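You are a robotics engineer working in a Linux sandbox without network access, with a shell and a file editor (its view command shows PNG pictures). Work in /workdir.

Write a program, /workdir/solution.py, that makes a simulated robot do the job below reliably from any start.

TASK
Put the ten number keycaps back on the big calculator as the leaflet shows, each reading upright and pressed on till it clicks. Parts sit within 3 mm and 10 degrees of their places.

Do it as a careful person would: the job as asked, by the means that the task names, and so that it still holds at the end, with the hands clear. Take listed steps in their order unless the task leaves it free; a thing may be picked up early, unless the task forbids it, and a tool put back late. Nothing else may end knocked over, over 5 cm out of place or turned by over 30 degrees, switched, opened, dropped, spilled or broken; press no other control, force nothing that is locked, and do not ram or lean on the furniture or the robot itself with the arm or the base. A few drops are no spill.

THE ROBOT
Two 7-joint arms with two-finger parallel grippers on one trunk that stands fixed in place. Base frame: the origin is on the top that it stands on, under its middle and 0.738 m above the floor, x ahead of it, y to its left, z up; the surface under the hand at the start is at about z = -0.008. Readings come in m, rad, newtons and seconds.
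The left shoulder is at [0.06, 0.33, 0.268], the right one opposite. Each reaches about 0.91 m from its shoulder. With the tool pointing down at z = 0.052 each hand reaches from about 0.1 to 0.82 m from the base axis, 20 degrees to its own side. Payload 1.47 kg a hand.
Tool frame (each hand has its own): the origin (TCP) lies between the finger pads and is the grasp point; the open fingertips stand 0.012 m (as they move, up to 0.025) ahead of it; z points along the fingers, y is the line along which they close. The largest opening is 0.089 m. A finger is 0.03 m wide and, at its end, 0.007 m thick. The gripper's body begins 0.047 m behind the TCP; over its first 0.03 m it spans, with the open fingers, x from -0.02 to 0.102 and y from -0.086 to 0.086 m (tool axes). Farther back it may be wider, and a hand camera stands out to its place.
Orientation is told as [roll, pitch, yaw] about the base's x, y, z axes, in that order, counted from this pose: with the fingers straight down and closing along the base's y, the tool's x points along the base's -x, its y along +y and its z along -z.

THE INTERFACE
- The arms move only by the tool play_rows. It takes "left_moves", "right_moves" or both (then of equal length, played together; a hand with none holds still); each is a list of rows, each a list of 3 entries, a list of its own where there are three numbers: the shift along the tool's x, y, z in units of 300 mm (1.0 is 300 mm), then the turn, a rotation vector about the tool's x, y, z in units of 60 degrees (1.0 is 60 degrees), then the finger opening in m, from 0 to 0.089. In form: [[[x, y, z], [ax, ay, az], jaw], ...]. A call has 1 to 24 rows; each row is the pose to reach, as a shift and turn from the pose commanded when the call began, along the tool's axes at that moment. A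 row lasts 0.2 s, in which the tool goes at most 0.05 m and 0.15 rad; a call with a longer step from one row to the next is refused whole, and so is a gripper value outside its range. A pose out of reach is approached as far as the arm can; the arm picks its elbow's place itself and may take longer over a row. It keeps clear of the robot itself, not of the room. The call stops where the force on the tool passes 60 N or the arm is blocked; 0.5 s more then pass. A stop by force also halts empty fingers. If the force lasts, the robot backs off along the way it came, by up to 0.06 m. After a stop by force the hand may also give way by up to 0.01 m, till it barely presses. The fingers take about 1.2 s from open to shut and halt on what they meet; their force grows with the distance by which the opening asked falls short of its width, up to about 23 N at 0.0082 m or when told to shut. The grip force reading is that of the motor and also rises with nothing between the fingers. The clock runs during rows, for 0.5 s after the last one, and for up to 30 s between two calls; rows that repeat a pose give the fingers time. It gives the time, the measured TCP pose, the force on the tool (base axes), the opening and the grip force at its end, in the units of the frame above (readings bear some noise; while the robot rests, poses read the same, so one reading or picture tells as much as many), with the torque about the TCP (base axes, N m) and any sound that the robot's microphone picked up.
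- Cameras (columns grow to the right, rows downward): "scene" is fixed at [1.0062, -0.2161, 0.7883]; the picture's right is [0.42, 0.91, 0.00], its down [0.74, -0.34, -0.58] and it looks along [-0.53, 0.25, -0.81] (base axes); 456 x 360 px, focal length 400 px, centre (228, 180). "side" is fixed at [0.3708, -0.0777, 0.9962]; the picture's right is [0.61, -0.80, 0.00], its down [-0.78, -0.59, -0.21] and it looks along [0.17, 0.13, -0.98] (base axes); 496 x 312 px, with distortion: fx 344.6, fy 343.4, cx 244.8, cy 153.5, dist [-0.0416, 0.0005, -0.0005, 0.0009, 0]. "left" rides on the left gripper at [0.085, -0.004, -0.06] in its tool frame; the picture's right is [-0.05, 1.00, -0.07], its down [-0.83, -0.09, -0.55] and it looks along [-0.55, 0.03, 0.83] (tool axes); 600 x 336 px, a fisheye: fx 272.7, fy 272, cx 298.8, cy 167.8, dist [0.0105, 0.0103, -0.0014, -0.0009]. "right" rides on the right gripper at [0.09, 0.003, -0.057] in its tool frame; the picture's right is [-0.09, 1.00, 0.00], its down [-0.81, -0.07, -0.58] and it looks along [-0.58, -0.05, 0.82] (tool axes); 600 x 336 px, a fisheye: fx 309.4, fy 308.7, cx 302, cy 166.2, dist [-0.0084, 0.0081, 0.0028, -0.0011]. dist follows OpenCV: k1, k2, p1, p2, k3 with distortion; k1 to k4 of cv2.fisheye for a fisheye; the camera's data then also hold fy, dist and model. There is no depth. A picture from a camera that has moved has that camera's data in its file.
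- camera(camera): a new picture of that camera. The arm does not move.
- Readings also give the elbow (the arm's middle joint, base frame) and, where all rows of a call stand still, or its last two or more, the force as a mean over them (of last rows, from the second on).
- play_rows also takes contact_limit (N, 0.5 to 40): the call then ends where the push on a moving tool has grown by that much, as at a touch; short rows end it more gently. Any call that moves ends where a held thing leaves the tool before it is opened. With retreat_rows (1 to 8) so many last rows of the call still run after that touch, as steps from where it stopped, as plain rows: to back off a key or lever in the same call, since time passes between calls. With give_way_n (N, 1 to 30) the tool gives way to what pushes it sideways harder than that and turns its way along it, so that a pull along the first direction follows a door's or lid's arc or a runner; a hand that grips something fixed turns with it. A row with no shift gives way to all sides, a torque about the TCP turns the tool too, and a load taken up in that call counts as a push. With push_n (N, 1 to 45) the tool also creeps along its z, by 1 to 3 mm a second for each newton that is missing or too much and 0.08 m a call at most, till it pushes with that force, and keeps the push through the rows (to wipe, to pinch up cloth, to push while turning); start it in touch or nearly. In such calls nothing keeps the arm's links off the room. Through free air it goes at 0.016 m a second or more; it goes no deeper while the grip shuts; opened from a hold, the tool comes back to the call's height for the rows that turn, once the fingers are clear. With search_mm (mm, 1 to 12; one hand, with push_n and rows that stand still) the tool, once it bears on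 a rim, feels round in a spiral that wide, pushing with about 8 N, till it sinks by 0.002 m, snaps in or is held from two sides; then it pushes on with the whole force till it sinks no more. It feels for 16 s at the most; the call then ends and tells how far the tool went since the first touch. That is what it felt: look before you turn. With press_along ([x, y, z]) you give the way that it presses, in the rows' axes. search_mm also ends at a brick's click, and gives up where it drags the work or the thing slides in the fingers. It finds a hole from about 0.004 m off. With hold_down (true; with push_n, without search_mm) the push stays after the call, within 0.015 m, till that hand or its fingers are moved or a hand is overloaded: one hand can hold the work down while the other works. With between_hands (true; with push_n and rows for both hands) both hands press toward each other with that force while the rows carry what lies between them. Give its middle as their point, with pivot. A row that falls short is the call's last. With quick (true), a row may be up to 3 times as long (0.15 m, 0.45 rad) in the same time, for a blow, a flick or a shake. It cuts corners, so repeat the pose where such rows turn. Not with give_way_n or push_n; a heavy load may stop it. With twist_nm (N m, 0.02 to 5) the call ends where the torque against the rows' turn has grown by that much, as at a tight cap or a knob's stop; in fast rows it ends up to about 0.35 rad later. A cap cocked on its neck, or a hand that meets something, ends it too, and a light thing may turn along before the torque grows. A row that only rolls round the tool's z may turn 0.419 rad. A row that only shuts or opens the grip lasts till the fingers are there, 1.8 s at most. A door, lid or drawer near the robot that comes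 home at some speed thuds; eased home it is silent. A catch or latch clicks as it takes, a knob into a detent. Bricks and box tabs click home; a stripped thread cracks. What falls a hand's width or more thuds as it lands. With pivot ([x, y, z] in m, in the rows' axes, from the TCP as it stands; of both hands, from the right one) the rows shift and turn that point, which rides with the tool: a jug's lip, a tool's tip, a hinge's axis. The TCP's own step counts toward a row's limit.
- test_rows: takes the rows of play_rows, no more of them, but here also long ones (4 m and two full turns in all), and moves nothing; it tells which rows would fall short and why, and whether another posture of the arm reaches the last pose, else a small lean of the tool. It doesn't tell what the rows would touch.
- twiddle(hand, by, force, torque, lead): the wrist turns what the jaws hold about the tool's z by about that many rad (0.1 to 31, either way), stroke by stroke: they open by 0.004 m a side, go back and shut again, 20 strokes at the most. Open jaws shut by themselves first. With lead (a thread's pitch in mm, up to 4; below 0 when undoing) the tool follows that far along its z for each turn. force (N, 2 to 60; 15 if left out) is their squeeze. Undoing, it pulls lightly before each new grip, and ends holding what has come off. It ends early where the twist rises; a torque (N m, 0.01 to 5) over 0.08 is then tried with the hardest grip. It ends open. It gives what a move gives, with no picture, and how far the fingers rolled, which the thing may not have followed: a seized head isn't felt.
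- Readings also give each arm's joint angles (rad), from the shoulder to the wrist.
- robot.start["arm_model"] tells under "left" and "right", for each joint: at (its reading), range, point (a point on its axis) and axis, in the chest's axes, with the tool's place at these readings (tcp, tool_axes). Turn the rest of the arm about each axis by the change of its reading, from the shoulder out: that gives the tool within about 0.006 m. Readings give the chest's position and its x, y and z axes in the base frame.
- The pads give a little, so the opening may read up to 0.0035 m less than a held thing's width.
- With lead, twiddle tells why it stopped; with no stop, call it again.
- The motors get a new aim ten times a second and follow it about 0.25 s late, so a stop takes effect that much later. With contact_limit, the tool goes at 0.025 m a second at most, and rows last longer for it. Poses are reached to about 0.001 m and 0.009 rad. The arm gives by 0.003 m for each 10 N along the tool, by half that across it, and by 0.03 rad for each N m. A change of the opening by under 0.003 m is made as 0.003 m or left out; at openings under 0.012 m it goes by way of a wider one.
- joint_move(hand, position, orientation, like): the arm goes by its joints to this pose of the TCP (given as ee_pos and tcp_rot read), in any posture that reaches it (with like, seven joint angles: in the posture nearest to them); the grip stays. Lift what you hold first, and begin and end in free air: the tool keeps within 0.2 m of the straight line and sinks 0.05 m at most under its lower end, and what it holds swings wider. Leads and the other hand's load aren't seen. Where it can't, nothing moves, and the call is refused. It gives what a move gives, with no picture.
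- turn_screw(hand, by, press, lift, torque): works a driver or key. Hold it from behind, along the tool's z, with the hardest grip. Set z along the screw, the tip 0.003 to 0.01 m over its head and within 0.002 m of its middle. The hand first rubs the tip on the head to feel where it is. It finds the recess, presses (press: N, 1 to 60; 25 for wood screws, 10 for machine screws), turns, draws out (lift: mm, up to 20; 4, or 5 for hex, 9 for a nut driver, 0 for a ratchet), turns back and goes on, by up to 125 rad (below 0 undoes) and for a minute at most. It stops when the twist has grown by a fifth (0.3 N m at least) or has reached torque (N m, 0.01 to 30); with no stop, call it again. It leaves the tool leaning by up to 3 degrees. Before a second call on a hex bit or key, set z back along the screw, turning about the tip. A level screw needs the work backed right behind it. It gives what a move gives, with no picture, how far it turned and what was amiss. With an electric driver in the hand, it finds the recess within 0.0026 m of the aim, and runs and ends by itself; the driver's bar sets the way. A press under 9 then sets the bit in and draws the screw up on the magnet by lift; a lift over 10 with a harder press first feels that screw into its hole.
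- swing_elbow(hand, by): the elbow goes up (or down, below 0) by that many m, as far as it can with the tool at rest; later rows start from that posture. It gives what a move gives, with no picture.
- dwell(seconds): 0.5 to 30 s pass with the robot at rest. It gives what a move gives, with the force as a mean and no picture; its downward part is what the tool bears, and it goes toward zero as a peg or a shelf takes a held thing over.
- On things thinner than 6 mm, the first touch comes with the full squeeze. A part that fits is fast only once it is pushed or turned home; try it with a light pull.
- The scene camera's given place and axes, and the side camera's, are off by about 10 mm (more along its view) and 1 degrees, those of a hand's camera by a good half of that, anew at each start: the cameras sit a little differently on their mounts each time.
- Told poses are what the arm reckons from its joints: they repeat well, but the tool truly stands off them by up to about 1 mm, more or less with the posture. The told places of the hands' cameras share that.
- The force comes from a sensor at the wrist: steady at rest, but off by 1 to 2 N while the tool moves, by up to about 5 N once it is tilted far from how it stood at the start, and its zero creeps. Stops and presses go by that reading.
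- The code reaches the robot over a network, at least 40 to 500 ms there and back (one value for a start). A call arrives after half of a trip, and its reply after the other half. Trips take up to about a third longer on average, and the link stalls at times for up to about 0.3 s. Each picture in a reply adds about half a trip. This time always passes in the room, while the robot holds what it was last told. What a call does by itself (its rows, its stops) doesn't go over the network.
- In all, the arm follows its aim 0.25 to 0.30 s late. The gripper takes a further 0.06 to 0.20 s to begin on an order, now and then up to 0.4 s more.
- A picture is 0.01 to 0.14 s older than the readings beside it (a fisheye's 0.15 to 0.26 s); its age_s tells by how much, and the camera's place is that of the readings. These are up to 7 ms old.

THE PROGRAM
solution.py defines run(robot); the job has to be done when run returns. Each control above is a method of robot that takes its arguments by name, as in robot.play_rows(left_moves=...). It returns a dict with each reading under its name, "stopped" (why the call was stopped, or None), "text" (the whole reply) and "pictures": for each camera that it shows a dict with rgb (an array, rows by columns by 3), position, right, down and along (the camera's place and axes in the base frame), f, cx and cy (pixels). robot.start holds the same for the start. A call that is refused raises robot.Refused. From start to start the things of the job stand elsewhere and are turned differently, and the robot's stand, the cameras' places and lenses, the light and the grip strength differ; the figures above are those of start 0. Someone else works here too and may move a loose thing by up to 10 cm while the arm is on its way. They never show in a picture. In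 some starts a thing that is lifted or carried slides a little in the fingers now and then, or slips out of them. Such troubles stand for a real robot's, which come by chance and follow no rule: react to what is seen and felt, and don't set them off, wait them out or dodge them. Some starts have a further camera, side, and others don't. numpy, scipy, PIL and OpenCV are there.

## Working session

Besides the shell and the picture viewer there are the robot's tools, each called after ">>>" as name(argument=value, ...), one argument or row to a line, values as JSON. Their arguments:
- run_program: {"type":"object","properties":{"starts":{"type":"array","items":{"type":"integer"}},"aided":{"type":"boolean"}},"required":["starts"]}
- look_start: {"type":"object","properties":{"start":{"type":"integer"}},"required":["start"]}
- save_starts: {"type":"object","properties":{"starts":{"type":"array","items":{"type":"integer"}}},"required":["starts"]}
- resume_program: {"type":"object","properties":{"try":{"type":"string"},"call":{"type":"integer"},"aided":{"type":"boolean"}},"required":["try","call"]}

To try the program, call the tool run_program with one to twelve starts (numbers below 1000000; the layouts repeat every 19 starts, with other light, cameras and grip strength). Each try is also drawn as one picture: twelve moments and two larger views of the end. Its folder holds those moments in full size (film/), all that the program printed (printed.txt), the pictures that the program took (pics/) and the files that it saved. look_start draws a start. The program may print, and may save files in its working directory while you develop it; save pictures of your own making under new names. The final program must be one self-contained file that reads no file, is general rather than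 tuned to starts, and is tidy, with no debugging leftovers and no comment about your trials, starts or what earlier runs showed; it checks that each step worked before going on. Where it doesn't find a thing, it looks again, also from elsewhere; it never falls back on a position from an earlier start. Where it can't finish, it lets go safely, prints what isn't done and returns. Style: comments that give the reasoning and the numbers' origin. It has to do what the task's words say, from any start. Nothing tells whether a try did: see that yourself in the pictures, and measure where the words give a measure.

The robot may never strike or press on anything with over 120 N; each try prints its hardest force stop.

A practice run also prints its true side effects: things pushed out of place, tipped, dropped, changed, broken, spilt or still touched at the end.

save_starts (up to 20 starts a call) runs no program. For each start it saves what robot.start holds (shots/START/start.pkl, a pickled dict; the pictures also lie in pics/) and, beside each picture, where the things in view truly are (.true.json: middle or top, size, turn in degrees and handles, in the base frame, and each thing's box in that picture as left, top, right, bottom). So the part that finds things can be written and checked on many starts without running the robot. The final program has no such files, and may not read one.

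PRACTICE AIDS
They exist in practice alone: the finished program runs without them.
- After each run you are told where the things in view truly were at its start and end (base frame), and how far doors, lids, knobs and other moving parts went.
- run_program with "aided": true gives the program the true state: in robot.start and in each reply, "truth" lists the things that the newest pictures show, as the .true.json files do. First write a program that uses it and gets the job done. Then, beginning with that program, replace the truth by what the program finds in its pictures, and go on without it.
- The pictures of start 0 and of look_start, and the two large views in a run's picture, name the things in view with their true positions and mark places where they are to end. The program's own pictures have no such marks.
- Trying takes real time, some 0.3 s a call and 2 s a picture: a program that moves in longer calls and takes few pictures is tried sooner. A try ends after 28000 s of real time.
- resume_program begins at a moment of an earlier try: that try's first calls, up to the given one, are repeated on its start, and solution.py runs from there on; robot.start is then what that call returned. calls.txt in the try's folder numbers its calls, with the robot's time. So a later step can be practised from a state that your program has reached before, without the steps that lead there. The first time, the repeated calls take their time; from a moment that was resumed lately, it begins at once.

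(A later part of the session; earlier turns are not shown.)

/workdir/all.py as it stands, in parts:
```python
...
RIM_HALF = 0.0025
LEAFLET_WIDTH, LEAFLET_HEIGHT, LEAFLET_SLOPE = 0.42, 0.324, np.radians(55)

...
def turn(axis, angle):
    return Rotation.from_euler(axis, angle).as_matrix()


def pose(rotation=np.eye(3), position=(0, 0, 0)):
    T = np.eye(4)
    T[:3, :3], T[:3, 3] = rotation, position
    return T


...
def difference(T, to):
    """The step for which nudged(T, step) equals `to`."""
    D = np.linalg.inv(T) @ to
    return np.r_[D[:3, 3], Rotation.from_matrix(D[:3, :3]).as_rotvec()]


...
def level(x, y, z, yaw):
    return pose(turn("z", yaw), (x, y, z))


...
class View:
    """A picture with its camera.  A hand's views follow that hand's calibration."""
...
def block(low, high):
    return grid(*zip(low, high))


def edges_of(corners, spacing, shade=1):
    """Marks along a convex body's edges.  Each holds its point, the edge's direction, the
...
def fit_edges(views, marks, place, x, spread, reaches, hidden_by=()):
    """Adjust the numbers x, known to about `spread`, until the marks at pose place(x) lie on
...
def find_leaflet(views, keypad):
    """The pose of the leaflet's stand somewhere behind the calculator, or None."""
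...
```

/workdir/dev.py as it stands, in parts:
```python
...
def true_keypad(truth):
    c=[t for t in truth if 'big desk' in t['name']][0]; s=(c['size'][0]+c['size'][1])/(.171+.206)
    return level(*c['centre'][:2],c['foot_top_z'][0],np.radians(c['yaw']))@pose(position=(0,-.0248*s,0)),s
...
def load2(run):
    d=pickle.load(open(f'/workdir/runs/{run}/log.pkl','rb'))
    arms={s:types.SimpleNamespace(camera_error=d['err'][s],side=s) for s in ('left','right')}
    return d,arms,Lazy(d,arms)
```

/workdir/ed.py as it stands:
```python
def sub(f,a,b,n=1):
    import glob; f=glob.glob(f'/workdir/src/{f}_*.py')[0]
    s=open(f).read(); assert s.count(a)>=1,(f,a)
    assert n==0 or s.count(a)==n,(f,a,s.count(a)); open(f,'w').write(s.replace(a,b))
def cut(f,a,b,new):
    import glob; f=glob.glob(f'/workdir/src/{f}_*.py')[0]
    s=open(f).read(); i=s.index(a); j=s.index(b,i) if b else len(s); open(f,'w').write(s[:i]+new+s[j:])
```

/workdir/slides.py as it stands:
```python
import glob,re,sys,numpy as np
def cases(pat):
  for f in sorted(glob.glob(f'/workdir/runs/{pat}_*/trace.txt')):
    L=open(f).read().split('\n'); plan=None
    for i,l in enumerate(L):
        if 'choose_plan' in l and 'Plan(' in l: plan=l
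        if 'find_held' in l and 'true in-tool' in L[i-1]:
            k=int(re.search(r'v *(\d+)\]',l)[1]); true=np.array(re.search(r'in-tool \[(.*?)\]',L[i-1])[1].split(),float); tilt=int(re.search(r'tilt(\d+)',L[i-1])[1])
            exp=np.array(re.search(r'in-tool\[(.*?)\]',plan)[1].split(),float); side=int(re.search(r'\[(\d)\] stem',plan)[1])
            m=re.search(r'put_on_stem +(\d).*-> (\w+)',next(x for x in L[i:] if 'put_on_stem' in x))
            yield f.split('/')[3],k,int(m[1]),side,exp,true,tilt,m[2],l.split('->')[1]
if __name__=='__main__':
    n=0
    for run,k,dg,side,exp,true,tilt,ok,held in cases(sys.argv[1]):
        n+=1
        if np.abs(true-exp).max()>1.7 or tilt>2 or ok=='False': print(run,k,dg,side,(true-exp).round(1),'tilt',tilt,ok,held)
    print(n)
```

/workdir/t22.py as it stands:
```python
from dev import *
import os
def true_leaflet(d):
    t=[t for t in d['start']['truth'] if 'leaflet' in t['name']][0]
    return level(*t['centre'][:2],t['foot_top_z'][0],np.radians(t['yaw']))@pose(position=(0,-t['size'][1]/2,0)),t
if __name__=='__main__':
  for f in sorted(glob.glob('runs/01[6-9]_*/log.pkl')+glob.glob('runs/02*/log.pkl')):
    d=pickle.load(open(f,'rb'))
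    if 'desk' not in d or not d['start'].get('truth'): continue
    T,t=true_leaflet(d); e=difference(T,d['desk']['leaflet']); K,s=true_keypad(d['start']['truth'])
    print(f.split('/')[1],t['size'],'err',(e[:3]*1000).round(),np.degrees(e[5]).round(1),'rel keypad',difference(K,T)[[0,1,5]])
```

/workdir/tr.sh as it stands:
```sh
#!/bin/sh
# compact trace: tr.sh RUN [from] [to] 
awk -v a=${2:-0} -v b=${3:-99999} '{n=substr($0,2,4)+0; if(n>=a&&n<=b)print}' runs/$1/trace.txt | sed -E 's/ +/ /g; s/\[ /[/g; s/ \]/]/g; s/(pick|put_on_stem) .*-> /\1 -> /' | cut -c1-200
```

View /workdir/v/a.png

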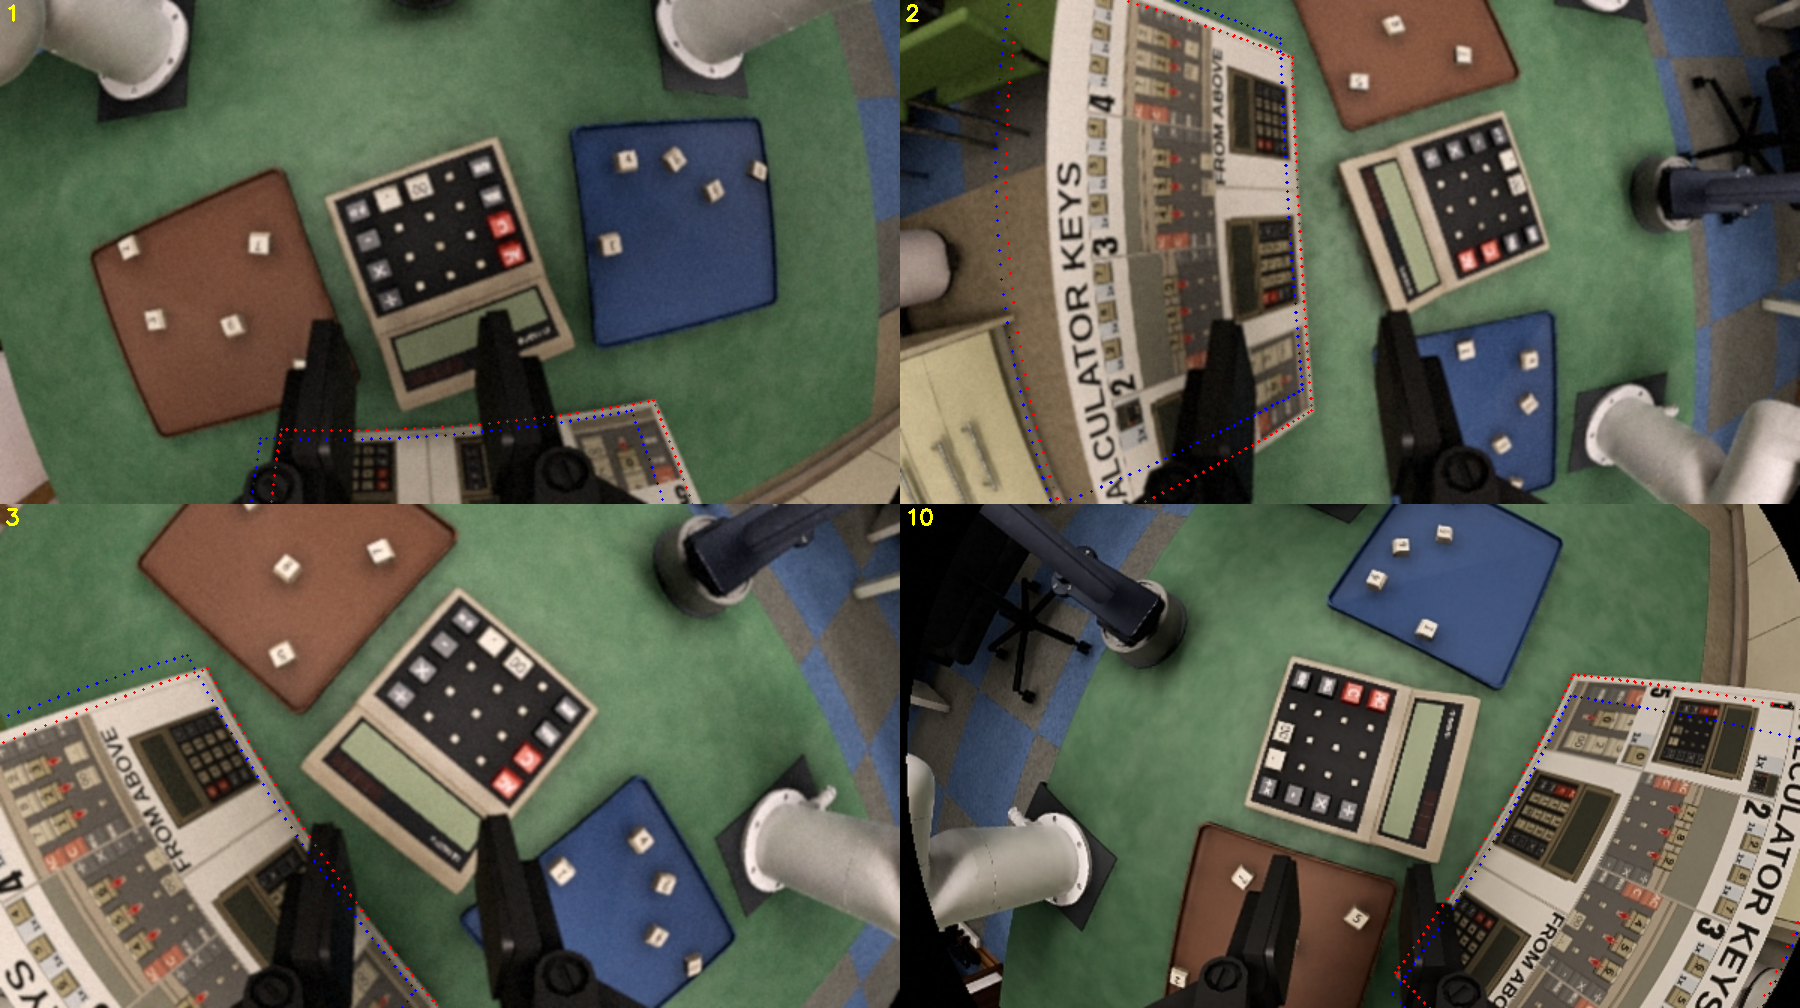

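```bash
cd /workdir && cat > t24.py <<'E'
from t22 import *
unitb=edges_of(block([-.21,0,-0.0005],[.21,.297,0]),0.015)
for run in sys.argv[1:]:
    d,arms,vs=load2(run); T,t=true_leaflet(d)
    views=[vs[k] for k in range(min(len(vs),45)) if d['log'][k]['tool'][2,3]>0.2]
    def place(x): return T@level(x[0],x[1],0,x[2])@pose(turn('x',x[3]))@np.diag([x[4],x[5],1,1])
    best=[]
    for sl in (55,60,65):
        x,sh=fit_edges(views,unitb,place,[0,0,0,np.radians(sl),1,1],[.01,.01,.05,.1,.05,.1],(10,6,4,2,2))
        best.append((sh,x))
    sh,x=max(best,key=lambda b:b[0]); print(run,len(views),round(sh,2),(x[:2]*1000).round(1),np.degrees(x[2:4]).round(1),(x[4:]*[420,297]).round(1),[round(b[0],2) for b in best])
E
python t24.py 024_start48 024_start37 024_start44 024_start40 024_start6 024_start35 024_start43
```

```text
024_start48 9 0.76 [1.  0.5] [ 0.5 60.2] [422.2 304. ] [np.float64(0.76), np.float64(0.76), np.float64(0.61)]
024_start37 10 0.72 [ 0.8 -0.3] [ 0.3 59.5] [420.1 303.6] [np.float64(0.72), np.float64(0.72), np.float64(0.62)]
024_start44 8 0.78 [0.6 1.5] [ 0.3 60.9] [421.1 305.4] [np.float64(0.78), np.float64(0.72), np.float64(0.66)]
024_start40 15 0.82 [0.2 0.8] [ 0.4 60.6] [422.5 305.2] [np.float64(0.82), np.float64(0.82), np.float64(0.76)]
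024_start6 14 0.88 [1.1 0.2] [ 0.3 60.7] [421.3 304.8] [np.float64(0.88), np.float64(0.78), np.float64(0.76)]
024_start35 11 0.76 [1.4 2.1] [ 0.4 59.7] [423.5 303.2] [np.float64(0.76), np.float64(0.71), np.float64(0.71)]
024_start43 10 0.85 [-0.4  0.5] [-0.1 60.5] [422.3 304.7] [np.float64(0.84), np.float64(0.85), np.float64(0.74)]
```

```bash
cd /workdir && python - <<'E'
from ed import *
sub('a','0.42, 0.324, np.radians(55)','0.42, 0.305, np.radians(60)')
E
cat > t25.py <<'E'
from t22 import *
fs=sorted(glob.glob('runs/01[7-9]_*/log.pkl')+glob.glob('runs/02*/log.pkl'))[int(sys.argv[1])::2]
def err(T,L): 
    if L is None: return 'None'
    e=difference(T,L); return f'{(e[:2]*1000).round()} {np.degrees(e[5]):.1f}'
for f in fs:
    run=f.split('/')[1]
    d,arms,vs=load2(run)
    if 'desk' not in d or not d['start'].get('truth') or len(vs)<16: continue
    T,t=true_leaflet(d); K,s=true_keypad(d['start']['truth'])
    first=[View(p) for p in d['start']['pictures'].values()]
    for a in arms.values(): a.keep=a.camera_error; a.camera_error=np.zeros(6)
    K0=K.copy(); K0[2,3]=-0.005
    t0=time.time(); L1=find_leaflet(first+vs[:2],K0)
    for a in arms.values(): a.camera_error=a.keep
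    high=[vs[k] for k in range(17) if d['log'][k]['tool'][2,3]>0.27][:5]
    L2=find_leaflet(high,K)
    print(run,len(high),err(T,L1),'|',err(T,L2),round(time.time()-t0),flush=True)
E
(python t25.py 0 > v/l0.txt & python t25.py 1 > v/l1.txt; wait); sort v/l0.txt v/l1.txt
```

```text
017_start0 5 [8. 2.] 0.6 | [ 1. -1.] 0.6 6
017_start12 5 [2. 3.] -0.6 | [ 0. -2.] -0.3 6
017_start15 5 [ 3. -2.] -0.0 | [ 1. -0.] 0.4 6
017_start7 5 [2. 9.] -0.4 | [-0.  1.] -0.7 6
017_start8 5 [6. 1.] 0.6 | [-0.  0.] 0.5 6
017_start9 5 [ 9. -1.] 0.8 | [-1.  0.] 0.6 6
018_start10 5 [-1. -7.] 0.4 | [1. 1.] 0.1 6
018_start11 5 [ 2. -3.] -1.1 | [2. 1.] 0.4 6
018_start15 5 [ 3. -2.] 0.1 | [ 1. -1.] 0.5 5
018_start3 5 None | [ 2. -0.] -0.5 6
018_start4 5 [2. 5.] -1.0 | [3. 1.] 0.1 6
018_start6 5 [0. 4.] -1.4 | [ 0. -1.] 0.1 5
019_start24 5 [0. 1.] -0.1 | [2. 0.] -0.3 6
019_start32 5 [1. 5.] -1.5 | [ 2. -1.] -0.2 6
019_start33 5 [ 3. -3.] 0.1 | [ 0. -1.] 0.7 6
019_start36 5 [-7. -3.] -0.8 | [-1.  0.] -0.1 6
019_start37 5 [ 5. -3.] 0.7 | [-0. -0.] 0.2 6
019_start38 5 [-1.  4.] 0.7 | [-2.  1.] 0.2 6
019_start45 5 [5. 6.] 1.6 | [ 3. -1.] 0.4 5
019_start46 5 [-5.  2.] 0.7 | [2. 0.] 0.2 6
019_start47 5 [12. -1.] 1.8 | [0. 1.] 0.4 6
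019_start50 5 [-4. -1.] -0.9 | [-2. -1.] -0.4 6
019_start53 5 [7. 4.] -1.1 | [ 1. -1.] 0.1 6
024_start35 5 [-2.  3.] 0.5 | [-1.  0.] 0.0 6
024_start37 5 [ 4. -3.] 0.6 | None 5
024_start39 5 [ 0. -4.] 0.3 | [-0.  1.] 0.2 6
024_start40 5 [-20.  17.] -0.3 | [-0.  0.] 0.5 6
024_start41 5 [ 3. -2.] -0.2 | [ 3. -0.] -0.1 6
024_start42 5 [4. 7.] 0.1 | [-1. -0.] -0.6 5
024_start43 5 [ 2. -2.] -0.5 | [ 2. -1.] 0.2 6
024_start44 5 [-5.  6.] 1.0 | [ 1. -0.] 0.3 5
024_start48 5 [-1.  1.] 0.1 | [-0. -1.] -0.0 5
024_start49 5 [3. 2.] -0.1 | [0. 0.] -0.3 6
024_start51 5 [ 1. -7.] -0.0 | [ 0. -1.] -0.1 5
024_start6 5 [-0.  4.] -1.6 | [ 1. -1.] 0.3 6
```

```bash
cd /workdir && for s in 35 37 6 43 39 40 41 42 44 48 49 51; do echo "== $s"; grep -n -E "put_on_stem.*False|press .*False|pick .*False|find_held  -> None|TEXT|REACH|REFUSED|WRONG|track_keypad.*False|feel_height.*False" runs/024_start$s/trace.txt | sed -E 's/ +/ /g; s/Plan\(.*\)//; s/Cap\(([^ ]*) .*\)/Cap\1/' | cut -c1-170; done; python slides.py 024 | tail -30
```

```text
== 35
159:[ 204 291s v 41] pick Cap9  -> True 
333:[ 368 531s v 63] put_on_stem 5  -> False 
391:[ 428 624s v 71] pick Cap4  -> True 
484:[ 519 757s v 83] pick Cap2  -> True 
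516:[ 555 808s v 89] put_on_stem 2  -> False 
608:[ 645 939s v101] pick Cap0  -> True 
== 37
292:[ 316 444s v 57] pick Cap5  -> True 
421:[ 438 618s v 73] pick Cap2  -> True 
520:[ 530 751s v 85] pick Cap0  -> True 
== 6
327:[ 353 562s v 63] pick Cap5  -> False 
366:[ 391 618s v 70] press right 5 -> False 
391:[ 423 674s v 76] pick Cap5  -> True 
== 43
152:[ 196 343s v 40] pick Cap9  -> True 
312:[ 346 588s v 60] pick Cap5  -> False 
337:[ 374 634s v 65] find_held -> None 
371:[ 405 688s v 68] pick Cap4  -> True 
433:[ 467 791s v 77] find_held -> None 
438:[ 472 800s v 78] put_on_stem 3  -> False 
502:[ 539 915s v 87] TEXT w: [0.0429, -0.2982, 0.5631] left joints allow a turn about the tool's z of: [4.538, -2.094] chest position: [-0.0001, 0.0001, 0.268] chest axes
505:[ 539 917s v 87] put_on_stem 2  -> False 
526:[ 562 962s v 91] REACH right hand o row 1 (row 1: the arm would meet the robot's body; short by 0.017 m and 0.0 rad)
527:[ 562 964s v 91] pick Cap2  -> False 
624:[ 658 1132s v105] REACH left hand ou row 5 (row 5: the arm would meet the robot's body; short by 0.004 m and 0.0 rad)
632:[ 667 1145s v105] REACH left hand ou row 3 (row 3: the arm would meet the robot's body; short by 0.004 m and 0.0 rad)
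646:[ 683 1168s v105] put_on_stem 0  -> False 
695:[ 735 1256s v112] REACH left hand ou row 1 (row 1: the arm would meet the robot's body; short by 0.003 m and 0.0 rad)
698:[ 737 1260s v112] press left 0 -> False 
== 39
51:[ 68 118s v 15] feel_height right -> False 
399:[ 424 611s v 70] REACH right hand o row 8 (row 8: the arm would meet the robot's body; short by 0.004 m and 0.0 rad)
401:[ 424 614s v 70] pick Cap3  -> False 
== 40
387:[ 415 769s v 70] pick Cap4  -> True 
450:[ 479 888s v 78] pick Cap3  -> True 
512:[ 542 997s v 86] pick Cap2  -> True 
== 41
150:[ 190 274s v 39] pick Cap9  -> True 
249:[ 286 416s v 53] put_on_stem 7  -> False 
377:[ 409 606s v 70] find_held -> None 
509:[ 528 788s v 85] pick Cap0  -> True 
== 42
222:[ 259 364s v 48] pick Cap7  -> True 
388:[ 417 594s v 68] pick Cap3  -> True 
415:[ 448 636s v 73] find_held -> None 
446:[ 476 678s v 76] pick Cap2  -> True 
505:[ 537 769s v 84] pick Cap1  -> True 
568:[ 601 862s v 93] find_held -> None 
== 44
== 48
178:[ 229 420s v 46] pick Cap9  -> True 
402:[ 441 779s v 72] find_held -> None 
404:[ 441 779s v 72] put_on_stem 4  -> False 
581:[ 610 1070s v 92] pick Cap0  -> True 
== 49
410:[ 428 593s v 70] put_on_stem 2  -> False 
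467:[ 487 683s v 78] pick Cap1  -> False 
488:[ 511 715s v 82] pick Cap1  -> True 
== 51
194:[ 232 430s v 46] find_held -> None 
298:[ 326 608s v 58] find_held -> None 
326:[ 347 647s v 60] REFUSED joint_move it found no way there; nothing moved right [ 0.22 -0.68 0.38] [-1.14 -0.3 -0. 1.91 0. 1.53 -1.68]
403:[ 419 783s v 69] pick Cap2  -> False 
424:[ 443 826s v 73] pick Cap2  -> True 
024_start39 63 5 1 [ 2.3 -0.6 -0.2] tilt 0 True  T[ 0.2  0.6 22.6]y-90.0 
024_start41 52 7 0 [ 0.5 -0.2 -0.3] tilt 0 False  T[-0.7  0.  22.6]y180.0 
024_start41 53 7 0 [ 0.6 -0.   0.5] tilt 0 False  T[ 0.5 -0.  22.6]y180.0 
024_start43 49 8 2 [2.2 0.5 0.2] tilt 0 True  T[-0.9  0.  22.6]y-0.0 
024_start43 50 8 2 [ 2.3 -0.2 -0.1] tilt 0 True  T[-1.1  0.  22.6]y-0.0 
024_start43 77 3 3 [0.4 0.1 1. ] tilt 0 False  None 
024_start43 78 3 3 [-0.3  0.3 -1.1] tilt 0 False  T[ 0.1  2.  22.6]y90.0 
024_start43 87 2 3 [ 0.5 -0.1  0.1] tilt 0 False  T[-0.1  4.1 22.6]y90.0 
024_start43 104 0 0 [-0.1  0.1  0.2] tilt 0 False  T[-1.3  0.2 22.6]y180.0 
024_start43 105 0 0 [-0.5  0.3 -0.4] tilt 0 False  T[-0.9  0.1 22.6]y180.0 
024_start44 56 5 2 [2.1 0.  0.7] tilt 0 True  T[-2.1  0.1 22.6]y-0.0 
024_start44 57 5 2 [2.  0.5 0.8] tilt 0 True  T[-2.1  0.2 22.6]y-0.0 
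024_start44 69 2 1 [ 2.  -0.1  0.3] tilt 0 True  T[ 0.   1.7 22.6]y-90.0 
024_start44 77 0 2 [1.9 0.  0.1] tilt 0 True  T[-1.2  0.  22.6]y-0.0 
024_start48 67 5 2 [2.  0.1 0.3] tilt 0 True  T[-2.2 -0.2 22.6]y-0.0 
024_start48 71 4 2 [0.1 0.7 0. ] tilt 0 False  T[ 0.8 -0.  22.6]y-0.0 
024_start48 72 4 2 [-0.  -0.9  0.6] tilt 0 False  None 
024_start49 69 2 1 [0.5 0.  0.3] tilt 0 False  T[-0.  -3.3 22.6]y-90.0 
024_start49 70 2 1 [ 0.3  0.3 -4.3] tilt 1 False  T[-0.1 -9.5 22.6]y-90.0 
024_start6 56 7 0 [ 1.2  1.2 -2.7] tilt 0 True  T[-1.4  0.2 22.6]y180.0 
024_start6 57 7 0 [ 0.9  0.6 -3.9] tilt 1 True  T[-1.9  0.4 22.6]y180.0 
024_start6 61 6 2 [-0.3 -1.  -2.7] tilt 0 True  T[ 1.8 -0.  22.6]y-0.0 
024_start6 68 5 0 [-1.   0.7 -2.7] tilt 0 True  T[-6.1  0.  22.6]y180.0 
024_start6 69 5 0 [-0.3  0.8 -2.5] tilt 0 True  T[-6.3  0.1 22.6]y180.0 
024_start6 86 4 2 [ 0.3 -0.3 -1.9] tilt 0 True  T[ 0.5 -0.  22.6]y-0.0 
024_start6 89 3 3 [-1.5 -0.  -3.6] tilt 0 True  T[ 0.1  3.8 22.6]y90.0 
024_start6 90 3 3 [-1.8  0.4 -3.2] tilt 0 True  T[-0.   4.3 22.6]y90.0 
024_start6 93 2 1 [-1.6  0.4 -3. ] tilt 0 True  T[ 0.1 -2.1 22.6]y-90.0 
024_start6 94 2 1 [-2.8 -0.6 -1. ] tilt 1 True  T[-0.  -2.5 22.6]y-90.0 
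257
```

```bash
cd /workdir && cat src/e_caps.py | cut -c1-140; cat slides.py
```

```text
# ---------------------------------------------------------------- the caps

# A cap's axes: the origin in its middle, z through its top, y toward the head of its digit.
CAP_CORNERS = np.vstack([block(-CAP_HALF, [*CAP_HALF[:2], SKIRT - CAP_HALF[2]]),
                         grid([-0.00935, 0.00935], [-0.0065, 0.0093], [CAP_HALF[2]])])
CAP_MARKS, FEW_CAP_MARKS = edges_of(CAP_CORNERS, 0.003), edges_of(CAP_CORNERS, 0.007)

# The digits' strokes on the top, traced from close views, in tenths of a mm.
STROKES = ("0,64 17,55 25,33 25,7 17,-16 0,-24 -16,-16 -24,7 -24,33 -16,55 0,64",
           "-15,57 4,63 4,-22 | -20,-22 24,-22",
           "-25,53 -10,64 8,63 20,50 19,30 0,3 -24,-22 25,-22",
           "-22,55 -5,65 12,62 21,47 15,30 -8,22 16,15 25,-3 16,-20 -4,-25 -26,-13",
           "14,-23 14,64 -27,4 28,4",
           "21,63 -15,63 -19,26 3,30 19,22 25,3 16,-18 -4,-25 -26,-14",
           "22,57 5,65 -13,57 -24,30 -23,2 -14,-18 3,-25 19,-16 25,4 18,23 0,27 -21,15"
           " | -27,-45 27,-45",
           "-25,63 24,63 7,35 -1,10 -4,-23",
           "-8,21 -24,5 -22,-15 0,-25 22,-17 25,2 12,18 -13,29 -21,47 -12,62 12,63 21,46 12,24",
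           "-21,-17 -5,-25 13,-16 24,10 23,38 14,58 -3,65 -19,56 -25,36 -18,17 0,13 21,25"
           " | -27,-45 27,-45")
FACE_STEP, FACE_HALF = 0.0004, 0.0064
TOP_FACE = pose(position=(0, 0.0013, CAP_HALF[2]))
UNDERSIDE = pose(turn("x", np.pi), (0, 0, -CAP_HALF[2]))


def digit_drawing(strokes):
    size = len(steps(FACE_HALF, FACE_STEP))
    canvas = np.full((4 * size, 4 * size), 255, np.uint8)
    for stroke in strokes.split("|"):
        points = np.array([point.split(",") for point in stroke.split()], float)
        cv2.polylines(canvas, [np.int32(points - 1e4 * TOP_FACE[:2, 3] + 2 * size)], False, 0, 11)
    return cv2.resize(cv2.GaussianBlur(np.float32(canvas), (0, 0), 4), (size, size))


def socket_drawing():
    inside = np.abs(steps(FACE_HALF, FACE_STEP)) < STEM_HALF
    return cv2.GaussianBlur(np.float32(~np.outer(inside, inside)), (0, 0), 1.5)


DIGITS, SOCKET = [digit_drawing(strokes) for strokes in STROKES], socket_drawing()


def match_face(view, face, drawings, reach):
    """For each drawing, its best match on a face's plane: (score, shift along the face)."""
    xs = steps(FACE_HALF + reach, FACE_STEP)
    grey = view.sample(plane(face, xs, xs))[0].mean(2)
    peaks = [peak(cv2.matchTemplate(grey, drawing, cv2.TM_CCOEFF_NORMED)) for drawing in drawings]
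    return [(score, at * FACE_STEP) for score, at in peaks]


def read_face(views, face, drawings):
    """Each drawing's mean score over the views that show the face, and how well they show it."""
    total, weights = np.zeros(len(drawings)), 0
    for view in views:
        facing = unit(view.camera[:3, 3] - face[:3, 3]) @ unit(face[:3, 2])
        if facing > 0.25 and view.sample(plane(face, [-0.004, 0.004], [-0.005, 0.005]))[1].all():
            total += facing * np.array([m[0] for m in match_face(view, face, drawings, 0.0008)])
            weights += facing
    return total / max(weights, 1e-9), min(1, weights)


class Cap:
    """A cap at a pose, judged against some views."""

    def __init__(self, T, scale, views):
        self.pose, self.scale, self.views = T, scale, views
        self.last_view = views[-1].number
        self.scores, top_seen = read_face(views, scaled(T, scale) @ TOP_FACE, DIGITS)
        socket, bottom_seen = read_face(views, scaled(T, scale) @ UNDERSIDE, [SOCKET])
        # The right digit scores about 0.95, a similar one up to 0.85, any other face 0.8.
        self.digit = int(self.scores.argmax()) if self.scores.max() > 0.83 else None
        self.support = edge_support(views, CAP_MARKS, [scaled(T, scale)])[0]
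        self.merit = self.support + 0.5 * (top_seen * (self.scores.max() - 0.55)
                                           + bottom_seen * (socket[0] - 0.5))

    @property
    def centre(self):
        return self.pose[:3, 3]

    @property
    def is_upright(self):
        return self.pose[2, 2] > np.cos(0.12)

    def refined(self, spread, reaches=(4, 3, 2)):
        """Fitted to the views' edges; `spread` says how far it may shift and turn."""
        step, _ = fit_edges(self.views, CAP_MARKS, lambda x: scaled(nudged(self.pose, x), self.scale),
                            np.zeros(6), spread, reaches)
        return Cap(nudged(self.pose, step), self.scale, self.views)


SLIDING = (0.002, 0.002, 1e-5, 1e-4, 1e-4, 0.1)
SHIFTING = (0.001, 0.001, 0.001, 1e-4, 1e-4, 1e-4)
SINKING = (0.0001, 0.0001, 0.003, 0.05, 0.05, 0.05)
FREE = (0.003, 0.003, 0.003, 0.2, 0.2, 0.2)


def find_face_up(view, guess, scale, reach, digits=range(10)):
    """The cap whose digit matches best in the plane of the guessed cap's top."""
    matches = []
    for angle in np.arange(0, 2 * np.pi, 0.14):
        T = scaled(guess @ level(0, 0, 0, angle), scale)
        matches += [(score, scaled(T @ level(*at, 0, 0), 1 / scale)) for score, at
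                    in match_face(view, T @ TOP_FACE, [DIGITS[d] for d in digits], reach)]
    T = max(matches, key=lambda match: match[0])[1]
    # 0 and 8 look the same after half a turn about their middle, 2 mm behind the cap's.
    caps = [Cap(P, scale, [view]).refined(SLIDING) for P in (T, T @ level(0, 0.004, 0, np.pi))]
    return max(caps, key=lambda cap: cap.scores.max() + 0.4 * cap.support)


def find_held(view, grasp, digit, scale):
    """The grasp that the view's own hand really has on a cap, or None if that cap isn't seen
    upright in it.  The pads square it up, but it may have slid along them."""
    view.valid[view.outline(apply(view.tool @ np.linalg.inv(grasp), CAP_CORNERS * 1.3))] = 1

    def place(x):
        return scaled(view.tool @ pose(position=[*x, 0]) @ np.linalg.inv(grasp), scale)

    _, at = match_face(view, place([0, 0]) @ TOP_FACE, [DIGITS[digit]], 0.007)[0]
    x, _ = fit_edges([view], CAP_MARKS, place, [at @ grasp[:2, 0], 0], [0.0003, 0.0002], (3, 2))
    scores = [score for score, _ in match_face(view, place(x) @ TOP_FACE, DIGITS, 0.0016)]
    # The fingers shade the digit, so it scores less than in the open.
    if np.argmax(scores) != digit or scores[digit] < 0.45:
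        return None
    return grasp @ pose(position=[*-x, 0])


def find_any_pose(views, centre, scale, boxes):
    """The pose of a cap that lies anyhow near a point, and not inside the boxes."""
    turns = Rotation.from_quat(RANDOM.normal(size=(1500, 4))).as_matrix()
    spread = np.array([0.001] * 3 + [0.06] * 3)
    poses = narrow(views, FEW_CAP_MARKS, [scaled(pose(R, centre), scale) for R in turns], spread,
                   [(12, 4, 300), (25, 3, 100), (40, 2, 40), (50, 1.3, 12), (80, 0.8, 4)], boxes)
    # The cap is nearly a cube, so any of its faces may have been taken for the top.
    cube = [pose(R) for R in Rotation.create_group("O").as_matrix()]
    poses = narrow(views, FEW_CAP_MARKS, (poses[:, None] @ cube).reshape(-1, 4, 4), spread,
                   [(40, 1.5, 50), (40, 1, 30), (50, 0.6, 20)], boxes)
    caps = [Cap(T, scale, views).refined(FREE) for T in scaled(poses, 1 / scale)]
    return max(caps, key=lambda cap: cap.merit)


import glob,re,sys,numpy as np
def cases(pat):
  for f in sorted(glob.glob(f'/workdir/runs/{pat}_*/trace.txt')):
    L=open(f).read().split('\n'); plan=None
    for i,l in enumerate(L):
        if 'choose_plan' in l and 'Plan(' in l: plan=l
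        if 'find_held' in l and 'true in-tool' in L[i-1]:
            k=int(re.search(r'v *(\d+)\]',l)[1]); true=np.array(re.search(r'in-tool \[(.*?)\]',L[i-1])[1].split(),float); tilt=int(re.search(r'tilt(\d+)',L[i-1])[1])
            exp=np.array(re.search(r'in-tool\[(.*?)\]',plan)[1].split(),float); side=int(re.search(r'\[(\d)\] stem',plan)[1])
            m=re.search(r'put_on_stem +(\d).*-> (\w+)',next(x for x in L[i:] if 'put_on_stem' in x))
            yield f.split('/')[3],k,int(m[1]),side,exp,true,tilt,m[2],l.split('->')[1]
if __name__=='__main__':
    n=0
    for run,k,dg,side,exp,true,tilt,ok,held in cases(sys.argv[1]):
        n+=1
        if np.abs(true-exp).max()>1.7 or tilt>2 or ok=='False': print(run,k,dg,side,(true-exp).round(1),'tilt',tilt,ok,held)
    print(n)
```

```bash
cd /workdir && echo 35; sh tr.sh 024_start35 355 370; sh tr.sh 024_start35 546 556; echo 6; sh tr.sh 024_start6 340 425 | grep -v transfer
```

```text
35
[355 513s v 60] transfer -> True right T[317.5 -87.1 69.2]y88.7[0.7 -0.1 0. 2.7 0. 0.6 -0.8]
[357 514s v 61] look right -> view T[316.9 -87.5 69.1]y88.5 F[-0.5 -0.2 0.3] w34.1 true in-tool [6.6 -0.2 64.1] tilt0
[359 520s v 61] touch right [-0. -0. -0.02] -> True T[317.7 -85.9 23.8]y88.5 F[-0.3 -0.4 0.7] w34.1
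[361 522s v 61] set_jaw right 0 -> None T[316.8 -86.6 28.]y89.0 F[-0.4 -0.2 0.] w19.6
[361 522s v 61] pick -> True 
[363 523s v 62] look right -> view T[316.8 -86.6 28.]y89.0 F[-0.4 -0.3 0.2] w19.6 true in-tool [5.5 -0.8 23.] tilt0
[363 523s v 62] find_held -> T[0. -4.8 22.6]y90.0 
[366 530s v 62] carry -> True T[272.3 44.7 65.]y3.8 F[-0.2 -0.4 0.1] w19.6
[368 531s v 63] look right -> view T[272.4 44.6 65.2]y3.8 F[-0.2 -0.4 0.] w19.6 true in-tool [5.6 -0. 20.2] tilt0
[368 531s v 63] find_held -> T[-0. -2.2 22.6]y90.0 
[368 531s v 63] track_keypad view -> True T[278.1 45.8 -3.9]y-86.7 share 0.89
[368 531s v 63] put_on_stem -> False 
[546 796s v 87] touch right [-0. -0. -0.02] -> True T[242.7 -124.7 23.8]y119.5 F[-0.2 -0.6 0.5] w34.1
[548 799s v 87] set_jaw right 0 -> None T[243.5 -125.4 27.9]y119.5 F[-0.3 -0.6 -0.2] w19.6
[548 799s v 87] pick -> True 
[550 800s v 88] look right -> view T[243.5 -125.4 27.9]y119.5 F[-0.3 -0.5 -0.3] w19.6 true in-tool [0.6 -0.3 22.9] tilt0
[550 800s v 88] find_held -> T[0.2 0.4 22.6]y90.0 
[553 807s v 88] carry -> True T[251. 44.5 65.6]y3.6 F[-0.3 -0.2 -0.3] w19.6
[555 808s v 89] look right -> view T[250.9 44.2 65.5]y3.6 F[-0.3 -0.3 -0.1] w19.6 true in-tool [0. 0.2 21.5] tilt0
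[555 808s v 89] find_held -> T[0.1 1.8 22.6]y90.0 
[555 808s v 89] track_keypad view -> True T[277.9 45.9 -3.9]y-86.6 share 0.92
[555 808s v 89] put_on_stem -> False 
6
[341 544s v 62] touch left [-0. -0. -0.013] -> True T[305.4 61.8 55.8]y-103.4 F[0.2 -0.2 0.5] w0.0
[341 544s v 62] touch_place left 6 0.0342 -> 0.0013 
[342 544s v 62] T[305.4 61.8 55.8]y-103.4 F[0.2 -0.2 0.5] w0.0
[343 546s v 62] T[305.5 61.7 55.6]y-103.4 F[-0.1 0.1 6.1] w0.0
[344 547s v 62] HEARD snap
[344 547s v 62] T[305.4 61.4 55.3]y-103.4 F[-2.6 3.6 14.5] w0.0
[345 548s v 62] T[305.4 62. 54.3]y-103.5 F[-4.8 2.2 19.6] w0.0
[346 551s v 62] press left 6 -> True 
[346 551s v 62] fit 6 -> True 
[346 551s v 62] take_stock () -> None 
[346 551s v 62] sits_on_stem Cap(5 0.96 sup0.61 m0.82 at[367.2 -90.3 8.7] tilt0 yaw-72) 5 -> False 
[346 551s v 62] choose_plan -> Plan(1.0 left [2] stem=True open34 in-tool[0. -0. 22.6] goal[312. 91. 46.] lean0 q7 -0.3>-1.0) 
[351 556s v 63] look left -> view T[367.1 -89.7 71.5]y-71.8 F[0.3 -0.1 0.2] w34.0 true in-tool [0.4 -0.5 64.5] tilt0
[353 562s v 63] touch left [0. -0. -0.021] -> False T[369.1 -91.8 22.9]y-72.3 F[0.5 -0.2 0.3] w34.0
[353 562s v 63] pick -> False 
[354 564s v 63] set_jaw left 0.0340 -> None T[369. -91.6 22.7]y-72.3 F[0.4 -0.1 0.4] w34.0
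[356 566s v 63] set_jaw left 0.0340 -> None T[369.1 -91.4 62.9]y-72.3 F[0.4 -0.1 -0.1] w34.0
[356 566s v 63] let_go left 0.0340 -> None 
[356 566s v 63] move_cap Cap(5 0.96 sup0.61 m0.82 at[367.2 -90.3 8.7] tilt0 yaw-72) Plan(1.0 left [2] stem=True open34 in-tool[0. -0. 22.6] goal[312. 91. 46.] lean0 q7 -0.3>-1.0) -> False 
[360 572s v 64] look left -> view T[361.4 -25.2 314.]y-59.9 F[0.2 -0.2 0.2] w34.0
[364 578s v 65] look left -> view T[404.3 -51.6 69.5]y-119.9 F[0.4 -0.4 0.3] w34.0 true in-tool [8.7 12.5 80.4] tilt0
[364 578s v 65] find_face_up -> Cap(5 0.98 sup0.60 m0.81 at[368.7 -89.4 7.8] tilt0 yaw-72) 
[369 584s v 66] look left -> view T[383.8 -94.4 87.9]y-150.2 F[0.4 -0.4 0.2] w34.0 true in-tool [11.4 11.8 80.9] tilt0
[369 584s v 66] identify [0.369 -0.088 0.012] view -> Cap(5 0.97 sup0.65 m0.85 at[368.4 -89.6 4.6] tilt0 yaw-72) 
[369 584s v 66] TRUE [368. -90. 7.] tilt 0 yaw -72.0 point off [1. 1. 5.] 
[369 584s v 66] inspect_spot [0.369 -0.089 0.012] -> Cap(5 0.97 sup0.65 m0.85 at[368.4 -89.6 4.6] tilt0 yaw-72) 
[369 584s v 66] take_stock ([0.369 -0.091 -0.002],[0.367 -0.09 0.009]) -> None 
[369 584s v 66] sits_on_stem Cap(5 0.97 sup0.65 m0.85 at[368.4 -89.6 4.6] tilt0 yaw-72) 5 -> False 
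[369 584s v 66] choose_plan -> Plan(1.4 right [0] stem=True open34 in-tool[-0. 0. 22.6] goal[312. 91. 46.] lean0 q7 -1.2>-0.3) 
[375 596s v 67] look right -> view T[368.7 -89.8 67.4]y108.1 F[-0.1 0.3 -0.4] w34.0 true in-tool [-0.1 -0.6 60.4] tilt0
[378 601s v 67] set_jaw right 0 -> None T[368.1 -89.3 26.9]y109.2 F[-0.1 0.4 -0.5] w20.0
[378 601s v 67] pick -> True 
[380 602s v 68] look right -> view T[368.1 -89.3 26.9]y109.2 F[0.1 0.2 -0.5] w20.0 true in-tool [-1. 0.7 19.9] tilt0
[380 602s v 68] find_held -> T[-6.1 0. 22.6]y180.0 
[382 607s v 68] carry -> True T[312.7 90.2 71.]y76.6 F[0.1 0. -0.7] w20.0
[384 608s v 69] look right -> view T[312.4 90.4 71.1]y76.7 F[0. 0.3 -0.5] w20.0 true in-tool [-0.3 0.8 20.1] tilt0
[384 608s v 69] find_held -> T[-6.3 0.1 22.6]y180.0 
[384 608s v 69] track_keypad view -> True T[311.3 91.5 -2.8]y-103.1 share 0.98
[386 612s v 69] touch right [-0. -0. -0.009] 6 -> False T[313.1 97.9 51.5]y76.7 F[0.4 0.4 -0.2] w20.0
[387 613s v 69] set_jaw right 0.0225 -> None T[312.8 98. 51.4]y76.6 F[-0.2 0.5 -0.5] w22.4
[389 616s v 69] set_jaw right 0.0340 -> None T[312.8 97.8 91.5]y76.6 F[-0.1 0.5 -0.5] w33.6
[389 616s v 69] let_go right 0.0225 -> None 
[389 616s v 69] put_on_stem -> True 
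[389 616s v 69] move_cap Cap(5 0.97 sup0.65 m0.85 at[368.4 -89.6 4.6] tilt0 yaw-72) Plan(1.4 right [0] stem=True open34 in-tool[-0. 0. 22.6] goal[312. 91. 46.] lean0 q7 -1.2>-0.3) -> True 
[391 618s v 70] look right -> view T[312.8 97.8 91.6]y76.6 F[-0.2 0.7 -0.6] w33.6 true in-tool [4.1 0.2 63.6] tilt25
[391 618s v 70] track_keypad view -> True T[311.4 91.4 -2.8]y-103.1 share 0.94
[391 618s v 70] sits_on_stem Cap(None 0.30 sup0.26 m0.16 at[311.4 91.4 27.3] tilt1 yaw-104) 5 -> False 
[391 618s v 70] shows_on_stem view 5 -> False 
[391 618s v 70] press right 5 -> False 
[395 622s v 71] look right -> view T[307.1 54.8 153.1]y90.0 F[0. 0.4 -0.7] w33.6
[395 622s v 71] track_keypad view -> True T[311.2 91.1 -2.8]y-103.1 share 0.96
[395 622s v 71] changed_spots -> ([0.315 0.104 0.032]) 
[399 627s v 72] look right -> view T[324.8 63.1 93.5]y90.1 F[0. 0.1 -0.3] w33.6 true in-tool [-19.2 15.1 69.3] tilt0
[399 627s v 72] find_face_up -> Cap(5 0.93 sup0.53 m0.72 at[313.6 103.6 28.7] tilt0 yaw-102) 
[404 633s v 73] look right -> view T[313.9 114.9 105.3]y179.8 F[0. 0.5 -0.6] w33.6 true in-tool [-0.2 -12.7 77.3] tilt25
[409 642s v 74] look right -> view T[314.1 82.4 103.4]y-59.8 F[0.2 0.5 -0.3] w33.6 true in-tool [2.3 -9.9 77.2] tilt25
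[414 649s v 75] look right -> view T[333. 114.7 103.1]y60.0 F[0.2 0.5 -0.5] w33.6 true in-tool [-1.3 -10.1 77.8] tilt25
[414 649s v 75] find_any_pose -> Cap(5 0.93 sup0.61 m0.80 at[313.3 102.2 29.4] tilt26 yaw-101) 
[414 649s v 75] identify [0.315 0.104 0.031] view -> Cap(5 0.93 sup0.61 m0.80 at[313.3 102.2 29.4] tilt26 yaw-101) 
[414 649s v 75] TRUE [314. 102. 28.] tilt 25 yaw -102.0 point off [0. 2. 3.] 
[414 649s v 75] search_calculator -> None 
[414 649s v 75] take_stock ([0.313 0.098 0.027],[0.368 -0.09 0.005]) -> None 
[414 649s v 75] sits_on_stem Cap(5 0.93 sup0.61 m0.80 at[313.3 102.2 29.4] tilt26 yaw-101) 5 -> False 
[414 649s v 75] choose_plan -> Plan(12.3 left [0, 2] stem=False open23 in-tool[-4. 0. 23.] goal[369. 275. 30.] lean30 q7 2.1>2.3) 
[420 668s v 76] look left -> view T[316.3 100.3 92.5]y77.1 F[0.6 -0.1 0.] w34.0 true in-tool [-3.5 0.4 64.5] tilt25
[423 674s v 76] set_jaw left 0 -> None T[315.2 103. 51.8]y77.6 F[0.7 0.1 0.3] w20.4
[423 674s v 76] pick -> True 
[425 678s v 76] carry -> True T[370. 275.2 71.2]y60.0 F[0.4 -0.3 -0.1] w20.4
```

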